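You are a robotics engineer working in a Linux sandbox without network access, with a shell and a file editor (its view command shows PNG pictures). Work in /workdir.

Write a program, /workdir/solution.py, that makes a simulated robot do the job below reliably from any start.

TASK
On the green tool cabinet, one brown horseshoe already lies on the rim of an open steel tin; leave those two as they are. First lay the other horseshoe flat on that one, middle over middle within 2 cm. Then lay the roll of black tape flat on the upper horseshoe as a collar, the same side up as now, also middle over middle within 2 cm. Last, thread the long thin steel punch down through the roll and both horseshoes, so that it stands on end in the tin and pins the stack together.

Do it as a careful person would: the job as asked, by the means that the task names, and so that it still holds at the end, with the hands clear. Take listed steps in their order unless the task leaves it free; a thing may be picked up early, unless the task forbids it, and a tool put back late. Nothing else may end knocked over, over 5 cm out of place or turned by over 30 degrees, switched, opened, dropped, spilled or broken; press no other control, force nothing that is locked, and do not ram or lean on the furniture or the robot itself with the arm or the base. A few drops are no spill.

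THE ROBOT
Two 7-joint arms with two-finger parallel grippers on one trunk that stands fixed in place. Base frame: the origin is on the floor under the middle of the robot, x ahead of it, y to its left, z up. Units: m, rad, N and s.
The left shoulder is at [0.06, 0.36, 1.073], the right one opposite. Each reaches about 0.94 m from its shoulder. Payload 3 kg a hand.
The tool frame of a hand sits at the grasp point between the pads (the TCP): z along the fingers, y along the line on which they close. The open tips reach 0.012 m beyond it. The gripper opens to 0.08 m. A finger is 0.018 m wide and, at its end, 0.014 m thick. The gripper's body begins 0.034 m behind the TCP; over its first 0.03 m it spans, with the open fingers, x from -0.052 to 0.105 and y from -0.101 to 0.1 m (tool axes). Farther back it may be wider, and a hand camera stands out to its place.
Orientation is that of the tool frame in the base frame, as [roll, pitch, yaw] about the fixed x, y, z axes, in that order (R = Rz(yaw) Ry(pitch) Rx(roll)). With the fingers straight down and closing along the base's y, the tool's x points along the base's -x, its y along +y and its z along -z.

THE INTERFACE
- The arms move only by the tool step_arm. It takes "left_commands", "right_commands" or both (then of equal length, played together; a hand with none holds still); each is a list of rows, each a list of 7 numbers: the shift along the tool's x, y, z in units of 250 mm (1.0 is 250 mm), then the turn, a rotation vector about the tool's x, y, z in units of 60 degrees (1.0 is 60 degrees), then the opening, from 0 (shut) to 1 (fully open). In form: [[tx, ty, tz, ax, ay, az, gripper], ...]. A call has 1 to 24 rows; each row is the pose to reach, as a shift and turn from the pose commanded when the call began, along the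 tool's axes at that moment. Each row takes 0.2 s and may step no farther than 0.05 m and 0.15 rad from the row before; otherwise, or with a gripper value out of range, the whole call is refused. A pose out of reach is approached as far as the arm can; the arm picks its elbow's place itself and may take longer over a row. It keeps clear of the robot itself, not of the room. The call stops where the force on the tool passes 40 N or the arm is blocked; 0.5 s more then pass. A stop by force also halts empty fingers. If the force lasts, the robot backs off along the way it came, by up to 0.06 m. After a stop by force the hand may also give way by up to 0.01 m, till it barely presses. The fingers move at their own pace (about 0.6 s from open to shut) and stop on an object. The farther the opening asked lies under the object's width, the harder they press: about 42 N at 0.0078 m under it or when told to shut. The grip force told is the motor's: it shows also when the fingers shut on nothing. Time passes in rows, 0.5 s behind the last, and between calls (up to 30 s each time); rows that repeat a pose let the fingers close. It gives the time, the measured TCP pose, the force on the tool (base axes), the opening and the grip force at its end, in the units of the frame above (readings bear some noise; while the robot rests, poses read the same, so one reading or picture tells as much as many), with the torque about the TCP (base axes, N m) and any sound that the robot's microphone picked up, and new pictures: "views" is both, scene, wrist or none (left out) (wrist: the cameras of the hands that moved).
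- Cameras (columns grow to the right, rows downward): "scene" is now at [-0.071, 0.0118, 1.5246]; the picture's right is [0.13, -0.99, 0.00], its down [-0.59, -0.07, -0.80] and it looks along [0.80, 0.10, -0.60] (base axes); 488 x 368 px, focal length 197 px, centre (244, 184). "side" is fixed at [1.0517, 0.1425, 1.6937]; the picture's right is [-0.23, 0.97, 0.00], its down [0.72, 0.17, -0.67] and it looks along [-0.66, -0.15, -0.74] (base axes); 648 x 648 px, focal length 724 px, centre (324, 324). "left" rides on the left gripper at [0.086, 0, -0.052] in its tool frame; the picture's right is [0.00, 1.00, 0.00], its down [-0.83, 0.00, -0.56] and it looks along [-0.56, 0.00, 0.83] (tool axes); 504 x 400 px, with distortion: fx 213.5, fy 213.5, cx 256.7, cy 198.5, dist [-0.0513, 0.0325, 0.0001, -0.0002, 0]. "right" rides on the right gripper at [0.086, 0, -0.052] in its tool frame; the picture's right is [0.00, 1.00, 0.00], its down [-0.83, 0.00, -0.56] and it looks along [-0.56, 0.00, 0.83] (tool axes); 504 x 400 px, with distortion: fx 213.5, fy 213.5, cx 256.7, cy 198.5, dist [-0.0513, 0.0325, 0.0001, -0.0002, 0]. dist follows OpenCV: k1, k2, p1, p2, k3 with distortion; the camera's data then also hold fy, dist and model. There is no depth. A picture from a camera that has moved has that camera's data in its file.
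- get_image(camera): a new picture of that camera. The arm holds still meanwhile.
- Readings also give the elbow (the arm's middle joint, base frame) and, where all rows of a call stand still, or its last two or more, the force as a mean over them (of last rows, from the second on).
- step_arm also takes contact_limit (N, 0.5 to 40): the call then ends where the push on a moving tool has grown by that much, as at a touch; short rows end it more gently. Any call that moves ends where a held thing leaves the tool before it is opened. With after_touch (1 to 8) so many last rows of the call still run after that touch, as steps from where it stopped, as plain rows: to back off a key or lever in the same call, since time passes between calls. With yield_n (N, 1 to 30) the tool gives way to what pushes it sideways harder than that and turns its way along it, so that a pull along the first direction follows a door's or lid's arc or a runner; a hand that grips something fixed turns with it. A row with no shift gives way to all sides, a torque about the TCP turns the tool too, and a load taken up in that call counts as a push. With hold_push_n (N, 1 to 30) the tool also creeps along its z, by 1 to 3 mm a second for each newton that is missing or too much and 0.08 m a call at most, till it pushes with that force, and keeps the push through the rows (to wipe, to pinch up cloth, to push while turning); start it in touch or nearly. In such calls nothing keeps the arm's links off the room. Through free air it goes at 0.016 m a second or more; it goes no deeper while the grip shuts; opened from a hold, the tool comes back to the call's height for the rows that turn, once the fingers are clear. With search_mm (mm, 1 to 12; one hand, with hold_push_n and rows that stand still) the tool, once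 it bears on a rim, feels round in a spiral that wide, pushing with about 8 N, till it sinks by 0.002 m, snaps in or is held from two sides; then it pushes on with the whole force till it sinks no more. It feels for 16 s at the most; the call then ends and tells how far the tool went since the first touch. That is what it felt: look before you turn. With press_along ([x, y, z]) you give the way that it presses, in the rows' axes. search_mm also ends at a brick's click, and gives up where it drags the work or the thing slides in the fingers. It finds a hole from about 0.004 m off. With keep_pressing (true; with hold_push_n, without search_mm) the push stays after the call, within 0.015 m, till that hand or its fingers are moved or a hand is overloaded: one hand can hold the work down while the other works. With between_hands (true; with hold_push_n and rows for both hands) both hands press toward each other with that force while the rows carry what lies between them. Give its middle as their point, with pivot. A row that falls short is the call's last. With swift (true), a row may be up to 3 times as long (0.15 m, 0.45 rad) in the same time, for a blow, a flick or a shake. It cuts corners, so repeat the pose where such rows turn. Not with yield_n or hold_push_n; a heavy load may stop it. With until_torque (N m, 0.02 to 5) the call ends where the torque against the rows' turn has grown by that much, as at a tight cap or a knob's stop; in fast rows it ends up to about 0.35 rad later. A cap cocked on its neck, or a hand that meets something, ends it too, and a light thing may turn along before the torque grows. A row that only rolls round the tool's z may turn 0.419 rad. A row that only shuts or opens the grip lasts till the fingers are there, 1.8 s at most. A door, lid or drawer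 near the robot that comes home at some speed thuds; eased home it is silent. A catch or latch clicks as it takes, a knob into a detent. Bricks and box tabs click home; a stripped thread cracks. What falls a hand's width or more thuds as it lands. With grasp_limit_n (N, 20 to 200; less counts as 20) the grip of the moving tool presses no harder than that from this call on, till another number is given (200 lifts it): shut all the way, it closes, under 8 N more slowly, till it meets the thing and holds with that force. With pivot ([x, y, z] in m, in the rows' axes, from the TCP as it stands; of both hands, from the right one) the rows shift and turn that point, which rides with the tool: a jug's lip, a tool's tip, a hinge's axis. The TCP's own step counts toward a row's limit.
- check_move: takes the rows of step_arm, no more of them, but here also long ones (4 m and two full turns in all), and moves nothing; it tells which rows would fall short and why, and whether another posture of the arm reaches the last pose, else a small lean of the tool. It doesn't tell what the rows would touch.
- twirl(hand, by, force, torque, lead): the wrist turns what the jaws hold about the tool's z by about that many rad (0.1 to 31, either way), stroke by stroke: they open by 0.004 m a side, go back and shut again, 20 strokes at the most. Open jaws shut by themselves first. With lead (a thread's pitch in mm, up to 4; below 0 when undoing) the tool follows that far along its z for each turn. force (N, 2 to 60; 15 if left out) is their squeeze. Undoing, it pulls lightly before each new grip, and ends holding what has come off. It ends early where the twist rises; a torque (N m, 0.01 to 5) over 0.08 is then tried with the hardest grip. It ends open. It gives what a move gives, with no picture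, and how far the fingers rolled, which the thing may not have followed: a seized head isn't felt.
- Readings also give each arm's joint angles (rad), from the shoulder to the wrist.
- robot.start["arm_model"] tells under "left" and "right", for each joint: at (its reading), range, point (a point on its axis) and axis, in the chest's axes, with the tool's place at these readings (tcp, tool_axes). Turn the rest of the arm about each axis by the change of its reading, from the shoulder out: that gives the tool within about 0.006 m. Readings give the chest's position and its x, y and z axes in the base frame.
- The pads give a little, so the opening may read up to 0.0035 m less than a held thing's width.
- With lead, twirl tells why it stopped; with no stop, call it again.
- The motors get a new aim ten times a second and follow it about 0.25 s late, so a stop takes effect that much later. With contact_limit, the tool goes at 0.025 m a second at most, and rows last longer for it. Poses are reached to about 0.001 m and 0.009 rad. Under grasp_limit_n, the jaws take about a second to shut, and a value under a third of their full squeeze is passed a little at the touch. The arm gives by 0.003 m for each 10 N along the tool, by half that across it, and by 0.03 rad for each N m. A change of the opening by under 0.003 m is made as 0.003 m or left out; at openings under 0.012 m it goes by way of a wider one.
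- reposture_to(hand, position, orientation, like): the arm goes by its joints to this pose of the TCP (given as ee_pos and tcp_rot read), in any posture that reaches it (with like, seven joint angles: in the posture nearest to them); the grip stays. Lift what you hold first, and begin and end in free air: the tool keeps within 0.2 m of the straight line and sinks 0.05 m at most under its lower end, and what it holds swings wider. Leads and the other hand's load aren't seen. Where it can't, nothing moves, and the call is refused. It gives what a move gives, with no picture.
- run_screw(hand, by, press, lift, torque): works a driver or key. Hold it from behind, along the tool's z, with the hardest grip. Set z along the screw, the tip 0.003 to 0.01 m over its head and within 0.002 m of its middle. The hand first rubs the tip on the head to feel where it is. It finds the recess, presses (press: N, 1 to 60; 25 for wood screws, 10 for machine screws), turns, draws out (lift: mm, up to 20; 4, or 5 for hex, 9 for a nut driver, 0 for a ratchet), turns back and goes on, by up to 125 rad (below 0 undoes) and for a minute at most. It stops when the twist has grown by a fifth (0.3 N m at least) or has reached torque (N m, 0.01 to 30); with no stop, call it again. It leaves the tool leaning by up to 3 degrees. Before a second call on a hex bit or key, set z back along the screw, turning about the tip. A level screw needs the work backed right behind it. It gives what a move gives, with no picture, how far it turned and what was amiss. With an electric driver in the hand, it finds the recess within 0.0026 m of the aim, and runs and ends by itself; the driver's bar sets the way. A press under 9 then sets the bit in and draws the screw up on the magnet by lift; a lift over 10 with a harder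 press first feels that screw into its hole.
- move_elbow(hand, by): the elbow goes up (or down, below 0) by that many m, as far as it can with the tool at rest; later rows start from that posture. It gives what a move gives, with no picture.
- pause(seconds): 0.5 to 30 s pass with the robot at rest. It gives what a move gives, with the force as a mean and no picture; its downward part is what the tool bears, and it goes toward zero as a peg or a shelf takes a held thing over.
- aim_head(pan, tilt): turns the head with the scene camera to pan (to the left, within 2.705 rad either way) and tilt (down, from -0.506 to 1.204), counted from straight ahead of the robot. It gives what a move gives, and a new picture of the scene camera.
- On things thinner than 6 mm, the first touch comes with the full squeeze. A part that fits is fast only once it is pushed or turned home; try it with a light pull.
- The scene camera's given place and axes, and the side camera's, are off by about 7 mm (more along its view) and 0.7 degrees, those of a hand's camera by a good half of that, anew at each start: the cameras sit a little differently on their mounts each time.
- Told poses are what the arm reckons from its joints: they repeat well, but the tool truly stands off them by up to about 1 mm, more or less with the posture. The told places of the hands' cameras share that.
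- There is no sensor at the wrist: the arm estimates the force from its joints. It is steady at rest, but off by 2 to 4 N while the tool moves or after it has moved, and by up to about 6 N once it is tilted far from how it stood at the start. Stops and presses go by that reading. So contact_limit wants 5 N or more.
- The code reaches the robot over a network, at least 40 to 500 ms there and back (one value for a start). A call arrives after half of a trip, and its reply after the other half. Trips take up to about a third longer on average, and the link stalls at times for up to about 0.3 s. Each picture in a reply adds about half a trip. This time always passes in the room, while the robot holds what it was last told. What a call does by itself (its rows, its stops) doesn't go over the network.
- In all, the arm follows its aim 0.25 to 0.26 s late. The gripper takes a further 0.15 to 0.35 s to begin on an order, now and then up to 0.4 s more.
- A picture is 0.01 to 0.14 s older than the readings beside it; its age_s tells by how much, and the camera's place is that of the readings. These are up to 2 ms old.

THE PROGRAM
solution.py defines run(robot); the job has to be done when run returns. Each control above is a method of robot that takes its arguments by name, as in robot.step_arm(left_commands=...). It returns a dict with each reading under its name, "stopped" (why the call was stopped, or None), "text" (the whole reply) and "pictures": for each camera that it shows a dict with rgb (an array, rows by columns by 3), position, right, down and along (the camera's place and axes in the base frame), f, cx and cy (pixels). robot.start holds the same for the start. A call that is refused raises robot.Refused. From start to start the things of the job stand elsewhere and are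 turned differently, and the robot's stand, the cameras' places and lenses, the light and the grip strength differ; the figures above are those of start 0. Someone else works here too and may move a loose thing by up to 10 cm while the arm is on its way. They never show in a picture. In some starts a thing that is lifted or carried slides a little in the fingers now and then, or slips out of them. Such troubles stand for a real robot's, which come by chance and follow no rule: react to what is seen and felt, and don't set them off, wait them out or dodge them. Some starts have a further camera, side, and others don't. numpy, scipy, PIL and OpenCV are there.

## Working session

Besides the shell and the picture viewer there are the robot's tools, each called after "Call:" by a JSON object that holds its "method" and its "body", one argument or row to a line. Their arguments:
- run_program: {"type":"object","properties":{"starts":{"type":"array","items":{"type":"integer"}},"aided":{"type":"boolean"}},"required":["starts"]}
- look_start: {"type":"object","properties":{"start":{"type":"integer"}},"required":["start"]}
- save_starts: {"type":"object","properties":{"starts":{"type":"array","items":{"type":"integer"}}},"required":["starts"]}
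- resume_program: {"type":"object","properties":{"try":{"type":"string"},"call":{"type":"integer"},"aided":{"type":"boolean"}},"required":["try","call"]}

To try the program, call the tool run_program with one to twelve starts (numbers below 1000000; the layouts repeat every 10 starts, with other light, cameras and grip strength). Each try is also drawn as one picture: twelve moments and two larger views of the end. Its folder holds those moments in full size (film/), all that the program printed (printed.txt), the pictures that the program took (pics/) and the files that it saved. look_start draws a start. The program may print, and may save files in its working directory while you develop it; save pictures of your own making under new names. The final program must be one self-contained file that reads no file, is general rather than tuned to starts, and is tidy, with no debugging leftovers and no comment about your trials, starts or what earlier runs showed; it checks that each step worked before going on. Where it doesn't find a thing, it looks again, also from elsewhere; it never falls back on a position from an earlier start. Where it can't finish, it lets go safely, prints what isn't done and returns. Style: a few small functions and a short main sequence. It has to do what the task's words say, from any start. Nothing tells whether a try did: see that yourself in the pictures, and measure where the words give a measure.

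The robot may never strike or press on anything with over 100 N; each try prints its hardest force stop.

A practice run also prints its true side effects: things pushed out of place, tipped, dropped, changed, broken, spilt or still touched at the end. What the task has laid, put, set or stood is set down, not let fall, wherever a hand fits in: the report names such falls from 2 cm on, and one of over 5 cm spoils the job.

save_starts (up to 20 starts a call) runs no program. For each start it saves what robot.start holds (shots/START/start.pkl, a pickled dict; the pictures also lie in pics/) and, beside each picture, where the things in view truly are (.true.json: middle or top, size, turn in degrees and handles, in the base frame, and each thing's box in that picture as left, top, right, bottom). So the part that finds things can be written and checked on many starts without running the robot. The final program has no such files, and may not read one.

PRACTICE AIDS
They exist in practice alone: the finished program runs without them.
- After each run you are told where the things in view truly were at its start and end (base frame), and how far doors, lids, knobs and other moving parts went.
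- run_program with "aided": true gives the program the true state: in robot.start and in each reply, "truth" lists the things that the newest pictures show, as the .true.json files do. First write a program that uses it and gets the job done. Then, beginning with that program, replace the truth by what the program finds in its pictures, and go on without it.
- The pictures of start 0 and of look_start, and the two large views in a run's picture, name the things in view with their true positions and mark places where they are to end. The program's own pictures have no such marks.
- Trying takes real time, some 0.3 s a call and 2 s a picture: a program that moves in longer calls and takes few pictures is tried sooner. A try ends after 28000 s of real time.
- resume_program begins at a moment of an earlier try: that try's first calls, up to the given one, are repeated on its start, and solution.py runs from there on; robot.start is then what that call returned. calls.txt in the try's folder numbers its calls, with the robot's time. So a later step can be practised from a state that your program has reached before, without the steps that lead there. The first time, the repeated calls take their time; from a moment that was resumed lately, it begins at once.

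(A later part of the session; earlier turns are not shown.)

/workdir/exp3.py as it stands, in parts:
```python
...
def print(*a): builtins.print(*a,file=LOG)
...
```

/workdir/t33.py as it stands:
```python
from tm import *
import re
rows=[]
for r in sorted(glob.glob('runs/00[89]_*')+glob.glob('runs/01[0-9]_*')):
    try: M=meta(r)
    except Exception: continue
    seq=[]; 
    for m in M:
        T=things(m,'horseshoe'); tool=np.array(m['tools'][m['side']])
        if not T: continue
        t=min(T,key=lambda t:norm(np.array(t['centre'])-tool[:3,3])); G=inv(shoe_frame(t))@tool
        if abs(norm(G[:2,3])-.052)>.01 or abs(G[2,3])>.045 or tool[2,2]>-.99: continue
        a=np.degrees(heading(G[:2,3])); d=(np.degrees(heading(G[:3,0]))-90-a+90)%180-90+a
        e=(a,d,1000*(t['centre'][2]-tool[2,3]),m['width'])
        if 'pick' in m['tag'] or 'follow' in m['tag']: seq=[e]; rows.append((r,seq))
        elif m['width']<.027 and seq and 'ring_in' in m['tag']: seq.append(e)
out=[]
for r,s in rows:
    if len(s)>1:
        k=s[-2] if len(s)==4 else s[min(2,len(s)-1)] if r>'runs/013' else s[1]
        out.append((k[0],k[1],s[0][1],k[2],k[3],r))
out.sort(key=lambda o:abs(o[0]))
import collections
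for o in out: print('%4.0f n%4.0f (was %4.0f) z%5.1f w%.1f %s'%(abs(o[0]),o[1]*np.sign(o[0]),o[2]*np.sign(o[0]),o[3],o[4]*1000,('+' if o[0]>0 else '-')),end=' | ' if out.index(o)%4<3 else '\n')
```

Call:
{"method": "run_program", "body": {
  "starts": [90,71,81,82,93,64,65,76,67,98,99,91],
  "aided": true
}}

```text
start 90: the program ran to its end; ended at 402 s after 174 calls; force stops 0; side effects: none; picture: runs/016_start90/film.png
truly, at the start (base frame, m): horseshoe middle [0.516, -0.129, 0.964], turned 40.0 degrees; horseshoe middle [0.686, -0.004, 1.024], turned 22.0 degrees; duct tape middle [0.658, 0.248, 0.984], turned -96.0 degrees; hot punch middle [0.555, 0.08, 0.968], turned -90.0 degrees; offcut tin middle [0.689, -0.011, 0.99], turned 22.0 degrees
truly, at the end (base frame, m): horseshoe middle [0.685, -0.005, 1.032], turned 45.0 degrees; horseshoe middle [0.686, -0.004, 1.024], turned 22.0 degrees; duct tape middle [0.689, -0.008, 1.06], turned -103.0 degrees; hot punch middle [0.711, 0.003, 1.058], turned -38.0 degrees; offcut tin middle [0.689, -0.011, 0.99], turned 22.0 degrees
truly, parts that move: top tool cabinet drawer slides from 0 (shut) to 375 (open) mm: 0 at the start, 0 to 0 on the way, 0 at the end; second tool cabinet drawer slides from 0 (shut) to 375 (open) mm: 0 at the start, 0 to 0 on the way, 0 at the end; third tool cabinet drawer slides from 0 (shut) to 375 (open) mm: 0 at the start, 0 to 0 on the way, 0 at the end; fourth tool cabinet drawer slides from 0 (shut) to 375 (open) mm: 0 at the start, 0 to 0 on the way, 0 at the end
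Done: the horseshoes and the roll are stacked, and the punch stands in the tin.

start 71: the program ran to its end; ended at 224 s after 108 calls; force stops 0; side effects: none; picture: runs/016_start71/film.png
truly, at the start (base frame, m): horseshoe middle [0.644, -0.228, 0.964], turned -70.0 degrees; horseshoe middle [0.735, 0.019, 1.024], turned 114.0 degrees; duct tape middle [0.79, 0.171, 0.984], turned -71.0 degrees; hot punch middle [0.555, 0.03, 0.968], turned -90.0 degrees; offcut tin middle [0.742, 0.022, 0.99], turned 114.0 degrees; tape measure middle [0.819, -0.19, 0.993], turned -90.0 degrees
truly, at the end (base frame, m): horseshoe middle [0.738, 0.018, 1.032], turned 175.0 degrees; horseshoe middle [0.735, 0.019, 1.024], turned 114.0 degrees; duct tape middle [0.742, 0.024, 1.06], turned -60.0 degrees; hot punch middle [0.765, 0.036, 1.057], turned -33.0 degrees; offcut tin middle [0.742, 0.022, 0.99], turned 114.0 degrees
truly, parts that move: top tool cabinet drawer slides from 0 (shut) to 375 (open) mm: 0 at the start, 0 to 0 on the way, 0 at the end; second tool cabinet drawer slides from 0 (shut) to 375 (open) mm: 0 at the start, 0 to 0 on the way, 0 at the end; third tool cabinet drawer slides from 0 (shut) to 375 (open) mm: 0 at the start, 0 to 0 on the way, 0 at the end; fourth tool cabinet drawer slides from 0 (shut) to 375 (open) mm: 0 at the start, 0 to 0 on the way, 0 at the end
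Done: the horseshoes and the roll are stacked, and the punch stands in the tin.

start 81: the program ran to its end; ended at 379 s after 196 calls; force stops 0; side effects: none; picture: runs/016_start81/film.png
truly, at the start (base frame, m): horseshoe middle [0.644, -0.228, 0.964], turned -70.0 degrees; horseshoe middle [0.735, 0.019, 1.024], turned 114.0 degrees; duct tape middle [0.79, 0.171, 0.984], turned -71.0 degrees; hot punch middle [0.555, 0.03, 0.968], turned -90.0 degrees; offcut tin middle [0.742, 0.022, 0.99], turned 114.0 degrees
truly, at the end (base frame, m): horseshoe middle [0.736, 0.017, 1.032], turned 135.0 degrees; horseshoe middle [0.735, 0.019, 1.024], turned 114.0 degrees; duct tape middle [0.742, 0.02, 1.06], turned -67.0 degrees; hot punch middle [0.765, 0.031, 1.057], turned -33.0 degrees; offcut tin middle [0.742, 0.022, 0.99], turned 114.0 degrees
truly, parts that move: top tool cabinet drawer slides from 0 (shut) to 375 (open) mm: 0 at the start, 0 to 0 on the way, 0 at the end; second tool cabinet drawer slides from 0 (shut) to 375 (open) mm: 0 at the start, 0 to 0 on the way, 0 at the end; third tool cabinet drawer slides from 0 (shut) to 375 (open) mm: 0 at the start, 0 to 0 on the way, 0 at the end; fourth tool cabinet drawer slides from 0 (shut) to 375 (open) mm: 0 at the start, 0 to 0 on the way, 0 at the end
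Done: the horseshoes and the roll are stacked, and the punch stands in the tin.

start 82: the program ran to its end; ended at 305 s after 154 calls; force stops 0; side effects: none; picture: runs/016_start82/film.png
truly, at the start (base frame, m): horseshoe middle [0.479, -0.176, 0.964], turned 43.0 degrees; horseshoe middle [0.634, -0.043, 1.024], turned -96.0 degrees; duct tape middle [0.642, 0.285, 0.984], turned -124.0 degrees; hot punch middle [0.505, 0.08, 0.968], turned -90.0 degrees; offcut tin middle [0.626, -0.042, 0.99], turned -96.0 degrees; top tool cabinet drawer middle [0.531, 0.08, 0.872], slid to 0.0 (shut 0.0, open 0.375); tape measure middle [0.769, -0.14, 0.993], turned -90.0 degrees
truly, at the end (base frame, m): horseshoe middle [0.629, -0.036, 1.032], turned -15.0 degrees; horseshoe middle [0.634, -0.043, 1.024], turned -96.0 degrees; duct tape middle [0.63, -0.044, 1.06], turned -126.0 degrees; hot punch middle [0.652, -0.034, 1.057], turned -42.0 degrees; offcut tin middle [0.626, -0.042, 0.99], turned -96.0 degrees; tape measure middle [0.769, -0.14, 0.993], turned -90.0 degrees
truly, parts that move: top tool cabinet drawer slides from 0 (shut) to 375 (open) mm: 0 at the start, 0 to 0 on the way, 0 at the end; second tool cabinet drawer slides from 0 (shut) to 375 (open) mm: 0 at the start, 0 to 0 on the way, 0 at the end; third tool cabinet drawer slides from 0 (shut) to 375 (open) mm: 0 at the start, 0 to 0 on the way, 0 at the end; fourth tool cabinet drawer slides from 0 (shut) to 375 (open) mm: 0 at the start, 0 to 0 on the way, 0 at the end
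Done: the horseshoes and the roll are stacked, and the punch stands in the tin.

start 93: the program ran to its end; ended at 219 s after 108 calls; force stops 0; side effects: none; picture: runs/016_start93/film.png
truly, at the start (base frame, m): horseshoe middle [0.709, -0.171, 0.964], turned -15.0 degrees; horseshoe middle [0.734, 0.016, 1.024], turned 70.0 degrees; duct tape middle [0.812, 0.204, 0.984], turned 168.0 degrees; hot punch middle [0.555, 0.03, 0.968], turned -90.0 degrees; offcut tin middle [0.741, 0.013, 0.99], turned 70.0 degrees; tape measure middle [0.819, -0.19, 0.993], turned -90.0 degrees
truly, at the end (base frame, m): horseshoe middle [0.741, 0.019, 1.032], turned -10.0 degrees; horseshoe middle [0.734, 0.016, 1.024], turned 70.0 degrees; duct tape middle [0.741, 0.01, 1.06], turned 160.0 degrees; hot punch middle [0.763, 0.021, 1.057], turned -35.0 degrees; offcut tin middle [0.741, 0.013, 0.99], turned 70.0 degrees
truly, parts that move: top tool cabinet drawer slides from 0 (shut) to 375 (open) mm: 0 at the start, 0 to 0 on the way, 0 at the end; second tool cabinet drawer slides from 0 (shut) to 375 (open) mm: 0 at the start, 0 to 0 on the way, 0 at the end; third tool cabinet drawer slides from 0 (shut) to 375 (open) mm: 0 at the start, 0 to 0 on the way, 0 at the end; fourth tool cabinet drawer slides from 0 (shut) to 375 (open) mm: 0 at the start, 0 to 0 on the way, 0 at the end
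Done: the horseshoes and the roll are stacked, and the punch stands in the tin.

start 64: the program ran to its end; ended at 268 s after 121 calls; force stops 0; side effects: none; picture: runs/016_start64/film.png
truly, at the start (base frame, m): horseshoe middle [0.467, -0.159, 0.964], turned 106.0 degrees; horseshoe middle [0.687, 0.044, 1.024], turned -86.0 degrees; duct tape middle [0.479, 0.335, 0.984], turned 49.0 degrees; hot punch middle [0.505, 0.08, 0.968], turned -90.0 degrees; offcut tin middle [0.679, 0.044, 0.99], turned -86.0 degrees; tape measure middle [0.769, -0.14, 0.993], turned -90.0 degrees
truly, at the end (base frame, m): horseshoe middle [0.684, 0.039, 1.032], turned -155.0 degrees; horseshoe middle [0.687, 0.044, 1.024], turned -86.0 degrees; duct tape middle [0.683, 0.048, 1.06], turned 45.0 degrees; hot punch middle [0.704, 0.061, 1.058], turned -34.0 degrees; offcut tin middle [0.679, 0.044, 0.99], turned -86.0 degrees; tape measure middle [0.769, -0.14, 0.993], turned -90.0 degrees
truly, parts that move: top tool cabinet drawer slides from 0 (shut) to 375 (open) mm: 0 at the start, 0 to 0 on the way, 0 at the end; second tool cabinet drawer slides from 0 (shut) to 375 (open) mm: 0 at the start, 0 to 0 on the way, 0 at the end; third tool cabinet drawer slides from 0 (shut) to 375 (open) mm: 0 at the start, 0 to 0 on the way, 0 at the end; fourth tool cabinet drawer slides from 0 (shut) to 375 (open) mm: 0 at the start, 0 to 0 on the way, 0 at the end
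Done: the horseshoes and the roll are stacked, and the punch stands in the tin.

start 65: the program ran to its end; ended at 224 s after 108 calls; force stops 0; side effects: none; picture: runs/016_start65/film.png
truly, at the start (base frame, m): horseshoe middle [0.705, -0.229, 0.964], turned -8.0 degrees; horseshoe middle [0.744, -0.012, 1.024], turned 172.0 degrees; duct tape middle [0.78, 0.151, 0.984], turned 28.0 degrees; hot punch middle [0.555, -0.02, 0.968], turned -90.0 degrees; offcut tin middle [0.745, -0.004, 0.99], turned 172.0 degrees; tape measure middle [0.819, -0.24, 0.993], turned -90.0 degrees
truly, at the end (base frame, m): horseshoe middle [0.738, -0.006, 1.032], turned 91.0 degrees; horseshoe middle [0.744, -0.012, 1.024], turned 172.0 degrees; duct tape middle [0.742, -0.009, 1.06], turned 23.0 degrees; hot punch middle [0.763, -0.022, 1.057], turned 86.0 degrees; offcut tin middle [0.745, -0.004, 0.99], turned 172.0 degrees
truly, parts that move: top tool cabinet drawer slides from 0 (shut) to 375 (open) mm: 0 at the start, 0 to 0 on the way, 0 at the end; second tool cabinet drawer slides from 0 (shut) to 375 (open) mm: 0 at the start, 0 to 0 on the way, 0 at the end; third tool cabinet drawer slides from 0 (shut) to 375 (open) mm: 0 at the start, 0 to 0 on the way, 0 at the end; fourth tool cabinet drawer slides from 0 (shut) to 375 (open) mm: 0 at the start, 0 to 0 on the way, 0 at the end
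Done: the horseshoes and the roll are stacked, and the punch stands in the tin.

start 76: the program ran to its end; ended at 223 s after 108 calls; force stops 0; side effects: none; picture: runs/016_start76/film.png
truly, at the start (base frame, m): horseshoe middle [0.621, -0.152, 0.964], turned 123.0 degrees; horseshoe middle [0.7, 0.151, 1.024], turned -80.0 degrees; duct tape middle [0.476, 0.326, 0.984], turned -32.0 degrees; hot punch middle [0.505, 0.08, 0.968], turned -90.0 degrees; offcut tin middle [0.693, 0.15, 0.99], turned -80.0 degrees; tape measure middle [0.769, -0.14, 0.993], turned -90.0 degrees; top tool cabinet drawer middle [0.531, 0.08, 0.872], slid to 0.0 (shut 0.0, open 0.375)
truly, at the end (base frame, m): horseshoe middle [0.697, 0.144, 1.032], turned -160.0 degrees; horseshoe middle [0.701, 0.151, 1.024], turned -80.0 degrees; duct tape middle [0.697, 0.151, 1.06], turned -37.0 degrees; hot punch middle [0.717, 0.165, 1.057], turned -33.0 degrees; offcut tin middle [0.693, 0.15, 0.99], turned -80.0 degrees; tape measure middle [0.769, -0.14, 0.993], turned -90.0 degrees
truly, parts that move: top tool cabinet drawer slides from 0 (shut) to 375 (open) mm: 0 at the start, 0 to 0 on the way, 0 at the end; second tool cabinet drawer slides from 0 (shut) to 375 (open) mm: 0 at the start, 0 to 0 on the way, 0 at the end; third tool cabinet drawer slides from 0 (shut) to 375 (open) mm: 0 at the start, 0 to 0 on the way, 0 at the end; fourth tool cabinet drawer slides from 0 (shut) to 375 (open) mm: 0 at the start, 0 to 0 on the way, 0 at the end
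Done: the horseshoes and the roll are stacked, and the punch stands in the tin.

start 67: the program ran to its end; ended at 259 s after 108 calls; force stops 0; side effects: none; picture: runs/016_start67/film.png
truly, at the start (base frame, m): horseshoe middle [0.62, -0.192, 0.964], turned 103.0 degrees; horseshoe middle [0.733, 0.092, 1.024], turned 141.0 degrees; duct tape middle [0.62, 0.345, 0.984], turned 77.0 degrees; hot punch middle [0.555, 0.08, 0.968], turned -90.0 degrees; offcut tin middle [0.738, 0.098, 0.99], turned 141.0 degrees; top tool cabinet drawer middle [0.581, 0.08, 0.872], slid to 0.0 (shut 0.0, open 0.375)
truly, at the end (base frame, m): horseshoe middle [0.729, 0.096, 1.032], turned 99.0 degrees; horseshoe middle [0.733, 0.092, 1.024], turned 141.0 degrees; duct tape middle [0.737, 0.096, 1.06], turned 84.0 degrees; hot punch middle [0.758, 0.109, 1.058], turned -28.0 degrees; offcut tin middle [0.738, 0.098, 0.99], turned 141.0 degrees
truly, parts that move: top tool cabinet drawer slides from 0 (shut) to 375 (open) mm: 0 at the start, 0 to 0 on the way, 0 at the end; second tool cabinet drawer slides from 0 (shut) to 375 (open) mm: 0 at the start, 0 to 0 on the way, 0 at the end; third tool cabinet drawer slides from 0 (shut) to 375 (open) mm: 0 at the start, 0 to 0 on the way, 0 at the end; fourth tool cabinet drawer slides from 0 (shut) to 375 (open) mm: 0 at the start, 0 to 0 on the way, 0 at the end
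Done: the horseshoes and the roll are stacked, and the punch stands in the tin.

start 98: the program ran to its end; ended at 212 s after 108 calls; force stops 0; side effects: none; picture: runs/016_start98/film.png
truly, at the start (base frame, m): horseshoe middle [0.645, -0.126, 0.964], turned 161.0 degrees; horseshoe middle [0.679, 0.018, 1.024], turned 149.0 degrees; duct tape middle [0.697, 0.218, 0.984], turned 17.0 degrees; hot punch middle [0.505, 0.03, 0.968], turned -90.0 degrees; offcut tin middle [0.683, 0.025, 0.99], turned 149.0 degrees; tape measure middle [0.769, -0.19, 0.993], turned -90.0 degrees
truly, at the end (base frame, m): horseshoe middle [0.68, 0.017, 1.032], turned 158.0 degrees; horseshoe middle [0.679, 0.018, 1.024], turned 149.0 degrees; duct tape middle [0.684, 0.024, 1.06], turned 20.0 degrees; hot punch middle [0.706, 0.034, 1.058], turned -35.0 degrees; offcut tin middle [0.683, 0.025, 0.99], turned 149.0 degrees; tape measure middle [0.769, -0.19, 0.993], turned -90.0 degrees
truly, parts that move: top tool cabinet drawer slides from 0 (shut) to 375 (open) mm: 0 at the start, 0 to 0 on the way, 0 at the end; second tool cabinet drawer slides from 0 (shut) to 375 (open) mm: 0 at the start, 0 to 0 on the way, 0 at the end; third tool cabinet drawer slides from 0 (shut) to 375 (open) mm: 0 at the start, 0 to 0 on the way, 0 at the end; fourth tool cabinet drawer slides from 0 (shut) to 375 (open) mm: 0 at the start, 0 to 0 on the way, 0 at the end
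Done: the horseshoes and the roll are stacked, and the punch stands in the tin.

start 99: the program ran to its end; ended at 215 s after 108 calls; force stops 0; side effects: none; picture: runs/016_start99/film.png
truly, at the start (base frame, m): horseshoe middle [0.538, -0.154, 0.964], turned -46.0 degrees; horseshoe middle [0.668, 0.08, 1.024], turned -90.0 degrees; duct tape middle [0.759, 0.347, 0.984], turned 123.0 degrees; hot punch middle [0.505, 0.08, 0.968], turned -90.0 degrees; offcut tin middle [0.66, 0.08, 0.99], turned -90.0 degrees; tape measure middle [0.769, -0.14, 0.993], turned -90.0 degrees; top tool cabinet drawer middle [0.531, 0.08, 0.872], slid to 0.0 (shut 0.0, open 0.375)
truly, at the end (base frame, m): horseshoe middle [0.666, 0.085, 1.032], turned -50.0 degrees; horseshoe middle [0.668, 0.08, 1.024], turned -90.0 degrees; duct tape middle [0.664, 0.08, 1.06], turned 124.0 degrees; hot punch middle [0.686, 0.093, 1.058], turned -32.0 degrees; offcut tin middle [0.66, 0.08, 0.99], turned -90.0 degrees; tape measure middle [0.769, -0.14, 0.993], turned -90.0 degrees; top tool cabinet drawer middle [0.531, 0.08, 0.872], slid to 0.0 (shut 0.0, open 0.375)
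truly, parts that move: top tool cabinet drawer slides from 0 (shut) to 375 (open) mm: 0 at the start, 0 to 0 on the way, 0 at the end; second tool cabinet drawer slides from 0 (shut) to 375 (open) mm: 0 at the start, 0 to 0 on the way, 0 at the end; third tool cabinet drawer slides from 0 (shut) to 375 (open) mm: 0 at the start, 0 to 0 on the way, 0 at the end; fourth tool cabinet drawer slides from 0 (shut) to 375 (open) mm: 0 at the start, 0 to 0 on the way, 0 at the end
Done: the horseshoes and the roll are stacked, and the punch stands in the tin.

start 91: the program ran to its end; ended at 221 s after 108 calls; force stops 0; side effects: none; picture: runs/016_start91/film.png
truly, at the start (base frame, m): horseshoe middle [0.644, -0.228, 0.964], turned -70.0 degrees; horseshoe middle [0.735, 0.019, 1.024], turned 114.0 degrees; duct tape middle [0.79, 0.171, 0.984], turned -71.0 degrees; hot punch middle [0.555, 0.03, 0.968], turned -90.0 degrees; offcut tin middle [0.742, 0.022, 0.99], turned 114.0 degrees; top tool cabinet drawer middle [0.581, 0.03, 0.872], slid to 0.0 (shut 0.0, open 0.375)
truly, at the end (base frame, m): horseshoe middle [0.739, 0.015, 1.032], turned 173.0 degrees; horseshoe middle [0.735, 0.019, 1.024], turned 114.0 degrees; duct tape middle [0.741, 0.021, 1.06], turned -80.0 degrees; hot punch middle [0.762, 0.03, 1.057], turned -33.0 degrees; offcut tin middle [0.742, 0.022, 0.99], turned 114.0 degrees
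truly, parts that move: top tool cabinet drawer slides from 0 (shut) to 375 (open) mm: 0 at the start, 0 to 0 on the way, 0 at the end; second tool cabinet drawer slides from 0 (shut) to 375 (open) mm: 0 at the start, 0 to 0 on the way, 0 at the end; third tool cabinet drawer slides from 0 (shut) to 375 (open) mm: 0 at the start, 0 to 0 on the way, 0 at the end; fourth tool cabinet drawer slides from 0 (shut) to 375 (open) mm: 0 at the start, 0 to 0 on the way, 0 at the end
Done: the horseshoes and the roll are stacked, and the punch stands in the tin.
```

```bash
cd /workdir; python summ.py '016*' | cut -c1-300; sed -i "s#glob.glob('runs/00\[89\]_\*')+glob.glob('runs/01\[0-9\]_\*')#glob.glob('runs/'+sys.argv[1])#; s#^import re#import re,sys#; s#('+' if o\[0\]>0 else '-')#o[5][-2:]#" t33.py; python t33.py '016*'
```

```text
016_start64 Done: th rlll shoe 2/6 z1.032 roll 4 z1.060 punch 30 z1.058 lean 12 63:it has moved@lay/pick
016_start65 Done: th rlr shoe 1/8 z1.032 roll 4 z1.060 punch 25 z1.057 lean 13
016_start67 Done: th lll shoe 2/6 z1.032 roll 2 z1.060 punch 23 z1.058 lean 12
016_start71 Done: th rll shoe 4/3 z1.032 roll 3 z1.060 punch 27 z1.057 lean 12
016_start76 Done: th lll shoe 0/8 z1.032 roll 2 z1.060 punch 28 z1.057 lean 12
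016_start81 Done: th rrrrlll shoe 0/2 z1.032 roll 2 z1.060 punch 25 z1.057 lean 12 48:it is sliding out of the f@lay/still_held 71:it is sliding out of the f@lay/still_held 97:it is sliding out of the f@lay/still_held 138:it has moved@lay/pick
016_start82 Done: th rrlll shoe 0/9 z1.032 roll 3 z1.060 punch 27 z1.057 lean 14 48:it is sliding out of the f@lay/still_held 96:it slipped out of the fing@lay/move
016_start90 Done: th llrlll shoe 1/1 z1.032 roll 2 z1.060 punch 26 z1.058 lean 12 49:it is sliding out of the f@lay/still_held 74:it slipped out of the fing@lay/move 116:it slipped out of the fing@lay/move
016_start91 Done: th rll shoe 1/6 z1.032 roll 1 z1.060 punch 22 z1.057 lean 14
016_start93 Done: th rll shoe 1/8 z1.032 roll 3 z1.060 punch 23 z1.057 lean 12
016_start98 Done: th rll shoe 1/1 z1.032 roll 2 z1.060 punch 25 z1.058 lean 12
016_start99 Done: th lll shoe 1/5 z1.032 roll 3 z1.060 punch 29 z1.058 lean 11
   1 n   2 (was    1) z-10.7 w22.0 81 |   21 n  25 (was   25) z-10.1 w21.3 81 |   21 n  25 (was   26) z-16.3 w21.3 81 |   21 n  25 (was   25) z-10.7 w20.8 82
  22 n  26 (was   25) z -8.7 w21.1 99 |   23 n  25 (was   26) z -9.1 w21.2 90 |   23 n  26 (was   26) z -9.7 w21.1 98 |   23 n  26 (was   27) z-10.3 w20.8 65
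  24 n  26 (was   26) z -9.3 w21.2 90 |   44 n  48 (was   50) z-10.2 w20.7 71 |   44 n  47 (was   50) z -9.5 w20.9 67 |   45 n  46 (was   50) z-11.4 w20.8 81
  46 n  48 (was   49) z -9.1 w20.5 82 |   46 n  49 (was   50) z-11.1 w20.6 91 |   67 n  73 (was   73) z-10.8 w20.0 90 |   70 n  72 (was   73) z-10.2 w20.0 76
  96 n  97 (was   96) z -9.0 w19.8 64 |  124 n 117 (was  120) z-10.0 w20.0 93 | 
```

```bash
cd /workdir; cp main.py main_v5.py; python -m pyflakes main.py 2>&1 | head; awk 'length>120' main.py | wc -l; awk 'length>130' main.py | wc -l; python - <<'E'
import ast,re
s=open('main.py').read(); t=ast.parse(s)
names=[n.name for n in ast.walk(t) if isinstance(n,(ast.FunctionDef,ast.ClassDef))]+[x.id for n in t.body if isinstance(n,ast.Assign) for tg in n.targets for x in ast.walk(tg) if isinstance(x,ast.Name)]
print('once:',[n for n in names if len(re.findall(r'\b'+n+r'\b',s))<2])
print(sorted([(n.end_lineno-n.lineno+1,n.name) for n in ast.walk(t) if isinstance(n,ast.FunctionDef)])[-10:], len(names))
E
awk 'length>120{print NR": "$0}' main.py
```

```text
python3.13: No module named pyflakes
33
8
once: []
[(14, 'carrying_plans'), (14, 'contrasts'), (14, 'find_shoe'), (16, 'inspect'), (16, 'pick'), (17, 'thread'), (19, 'punch_plans'), (19, 'recover'), (21, 'run'), (23, 'lay')] 156
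115: # ---------------------------------------------------------------- models of the things: edge points and their outward sides
161: SHOE = Model("horseshoe", shoe_edges, (7, -5.6, -1.4), 0, 0.006, 0.009, np.array([0.004, 0.004, 0, 0, 0, 0.3]), SHOE_HEIGHT)
184:         link = np.r_[lattice([-0.009, 0.009], [0.008, 0.013], [-0.003]), lattice([-0.009, 0.012], [0.014, 0.028], [-0.036])]
196:         return np.float32(lens["cx"] + lens["f"] * scale * x), np.float32(lens["cy"] + lens.get("fy", lens["f"]) * scale * y)
234:             inside, outside = np.split(sample((local[:, :3, :3] @ probes.T + local[:, :3, 3:]).transpose(0, 2, 1)), 2, axis=1)
253:     """Cross-entropy search, from coarse edges to fine ones, for the step with which placed(view, steps) suits the views."""
286:         found += [fit(views, model, frames[0] @ pose(yaw=yaw), spread, about) for yaw in ([0, np.pi] if about is None else [0])]
306:     require(min(view.shows(SHOE, placed(view, step[None])[0]) for view in views) > 0.6, "the views of the horseshoe disagree")
334:         return View(self.robot.get_image(camera=self.side)["pictures"][self.side], self.correction, self.tool, self.width)
354:         rows = np.c_[steps[:, :3, 3] / 0.25, Rotation.from_matrix(steps[:, :3, :3]).as_rotvec() / rad(60), openings / OPEN]
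482:         self.views = [self.watch(arm, self.middle + [0.14, 0.13 * arm.sign, 0], aside * [1, arm.sign, 1]) for arm in arms]
507:         to_posts = np.maximum(norm(points[:, None, :2] - tops[:, :2], axis=2) - POST_RADIUS, points[:, None, 2] - tops[:, 2])
527:     for distance, swing, slope, roll, beyond in ((0.3, 0, 45, 0, 0), (0.2, 0, 45, 60, 0), (0.18, 20, 55, 0, 0.07), (0.2, 0, 45, -60, 0)):
540:         shoe = search(views, SHOE, strewn(pose(middle + 0.05 * UP), [0.3, 0.45, 0.12], 200000), SHOE.spread + [0, 0, 0.005, 0, 0, 0])
554:     return points[blue.argmax()] + [0.016, 0, 0.035] + np.r_[0.033 * circle(14), 0.012 * circle(4)] if blue.max() > 0.2 else points[:0]
564:     tray = search(bench.views, TRAY, strewn(raised(base, -TIN_HEIGHT - SHOE_HEIGHT), [*TRAY_HALF, 0], 200000), TRAY.spread)
584:     steps = np.c_[(0.058 * np.sin(lean) + model.height * np.cos(lean)) * UP, lean * level(RANDOM.uniform(0, 2 * np.pi, count))]
585:     leaning = search(views, model, strewn(bench.tray, [*(TRAY_HALF - 0.04), 0], count) @ poses(steps), model.spread + ASKEW)
639:                                  key=lambda frame: sum(merit([view], PUNCH, fit([view], PUNCH, frame)) for view in views)))
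659:     if covered and sum([bench.threaded, bench.places["punch"] is None, *(pierced(view, roll) for view in bench.views)]) >= 3:
671:     """Where a thing can be gripped: a point, the run of its wall and a cost. A shoe sits firmest at the bends of its wall."""
675:         return [(level(angle) * (CORE_INNER + ROLL_OUTER) / 2 - 0.016 * UP, angle + np.pi / 2, 0) for angle in rad(np.arange(0, 360, 10))]
682:     """Ways to grip a thing from above and lay it at one of the goals: cost, arm, grip and the tool's frame at the goal."""
689:             options = [(extra + 4 * arm.strain(raised(goal @ local, 0.04)) ** 2 + 0.6 * abs(arm.coordinates(goal @ local)[5] - yaw),
693:             extra += (6 if model is SHOE else 3) * abs(lean) + 4 * strain ** 2 + 100 * max(0.015 - room, 0) + 2 * norm(grip[:3, 3] - arm.shoulder)
842:     """Frames of the punch as it is raised like a pole: its tip keeps low, so that its weight cannot swing it in the fingers."""
880:     seen, near = search([view], RAISED_PUNCH, frames, fine, tool), fit([view], RAISED_PUNCH, tool @ held, fine * [1, 1, 1, 1, 0, 1], tool)
881:     if view.shows(RAISED_PUNCH, seen) < 0.55 or merit([view], RAISED_PUNCH, seen) < least * merit([view], RAISED_PUNCH, near):
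917:     """How ill a spot on the mat suits a thing: the way to it should be free and short, and a hand should get at it there."""
922:         room, strain = bench.room(spot @ PUNCH_GRIP, model.name), min(arm.strain(spot @ PUNCH_GRIP) for arm in bench.arms)
926:     return 100 * (crowding + max(0.03 - room, 0)) + 4 * strain ** 2 + 2 * reach + 3 * apart(frame, spot) + 0.3 * turned(frame, spot)
933:     goals = [(spot, awkwardness(bench, model, spot)) for spot in spots if bench.inside(posts(model, spot)).min() > 0.015]
947:     arm.move(raised(arm.tool, 0.004), raised(spot @ inv(flat) @ arm.tool, 0.006), raised(spot, 0.012) @ inv(held), step=0.01)
```

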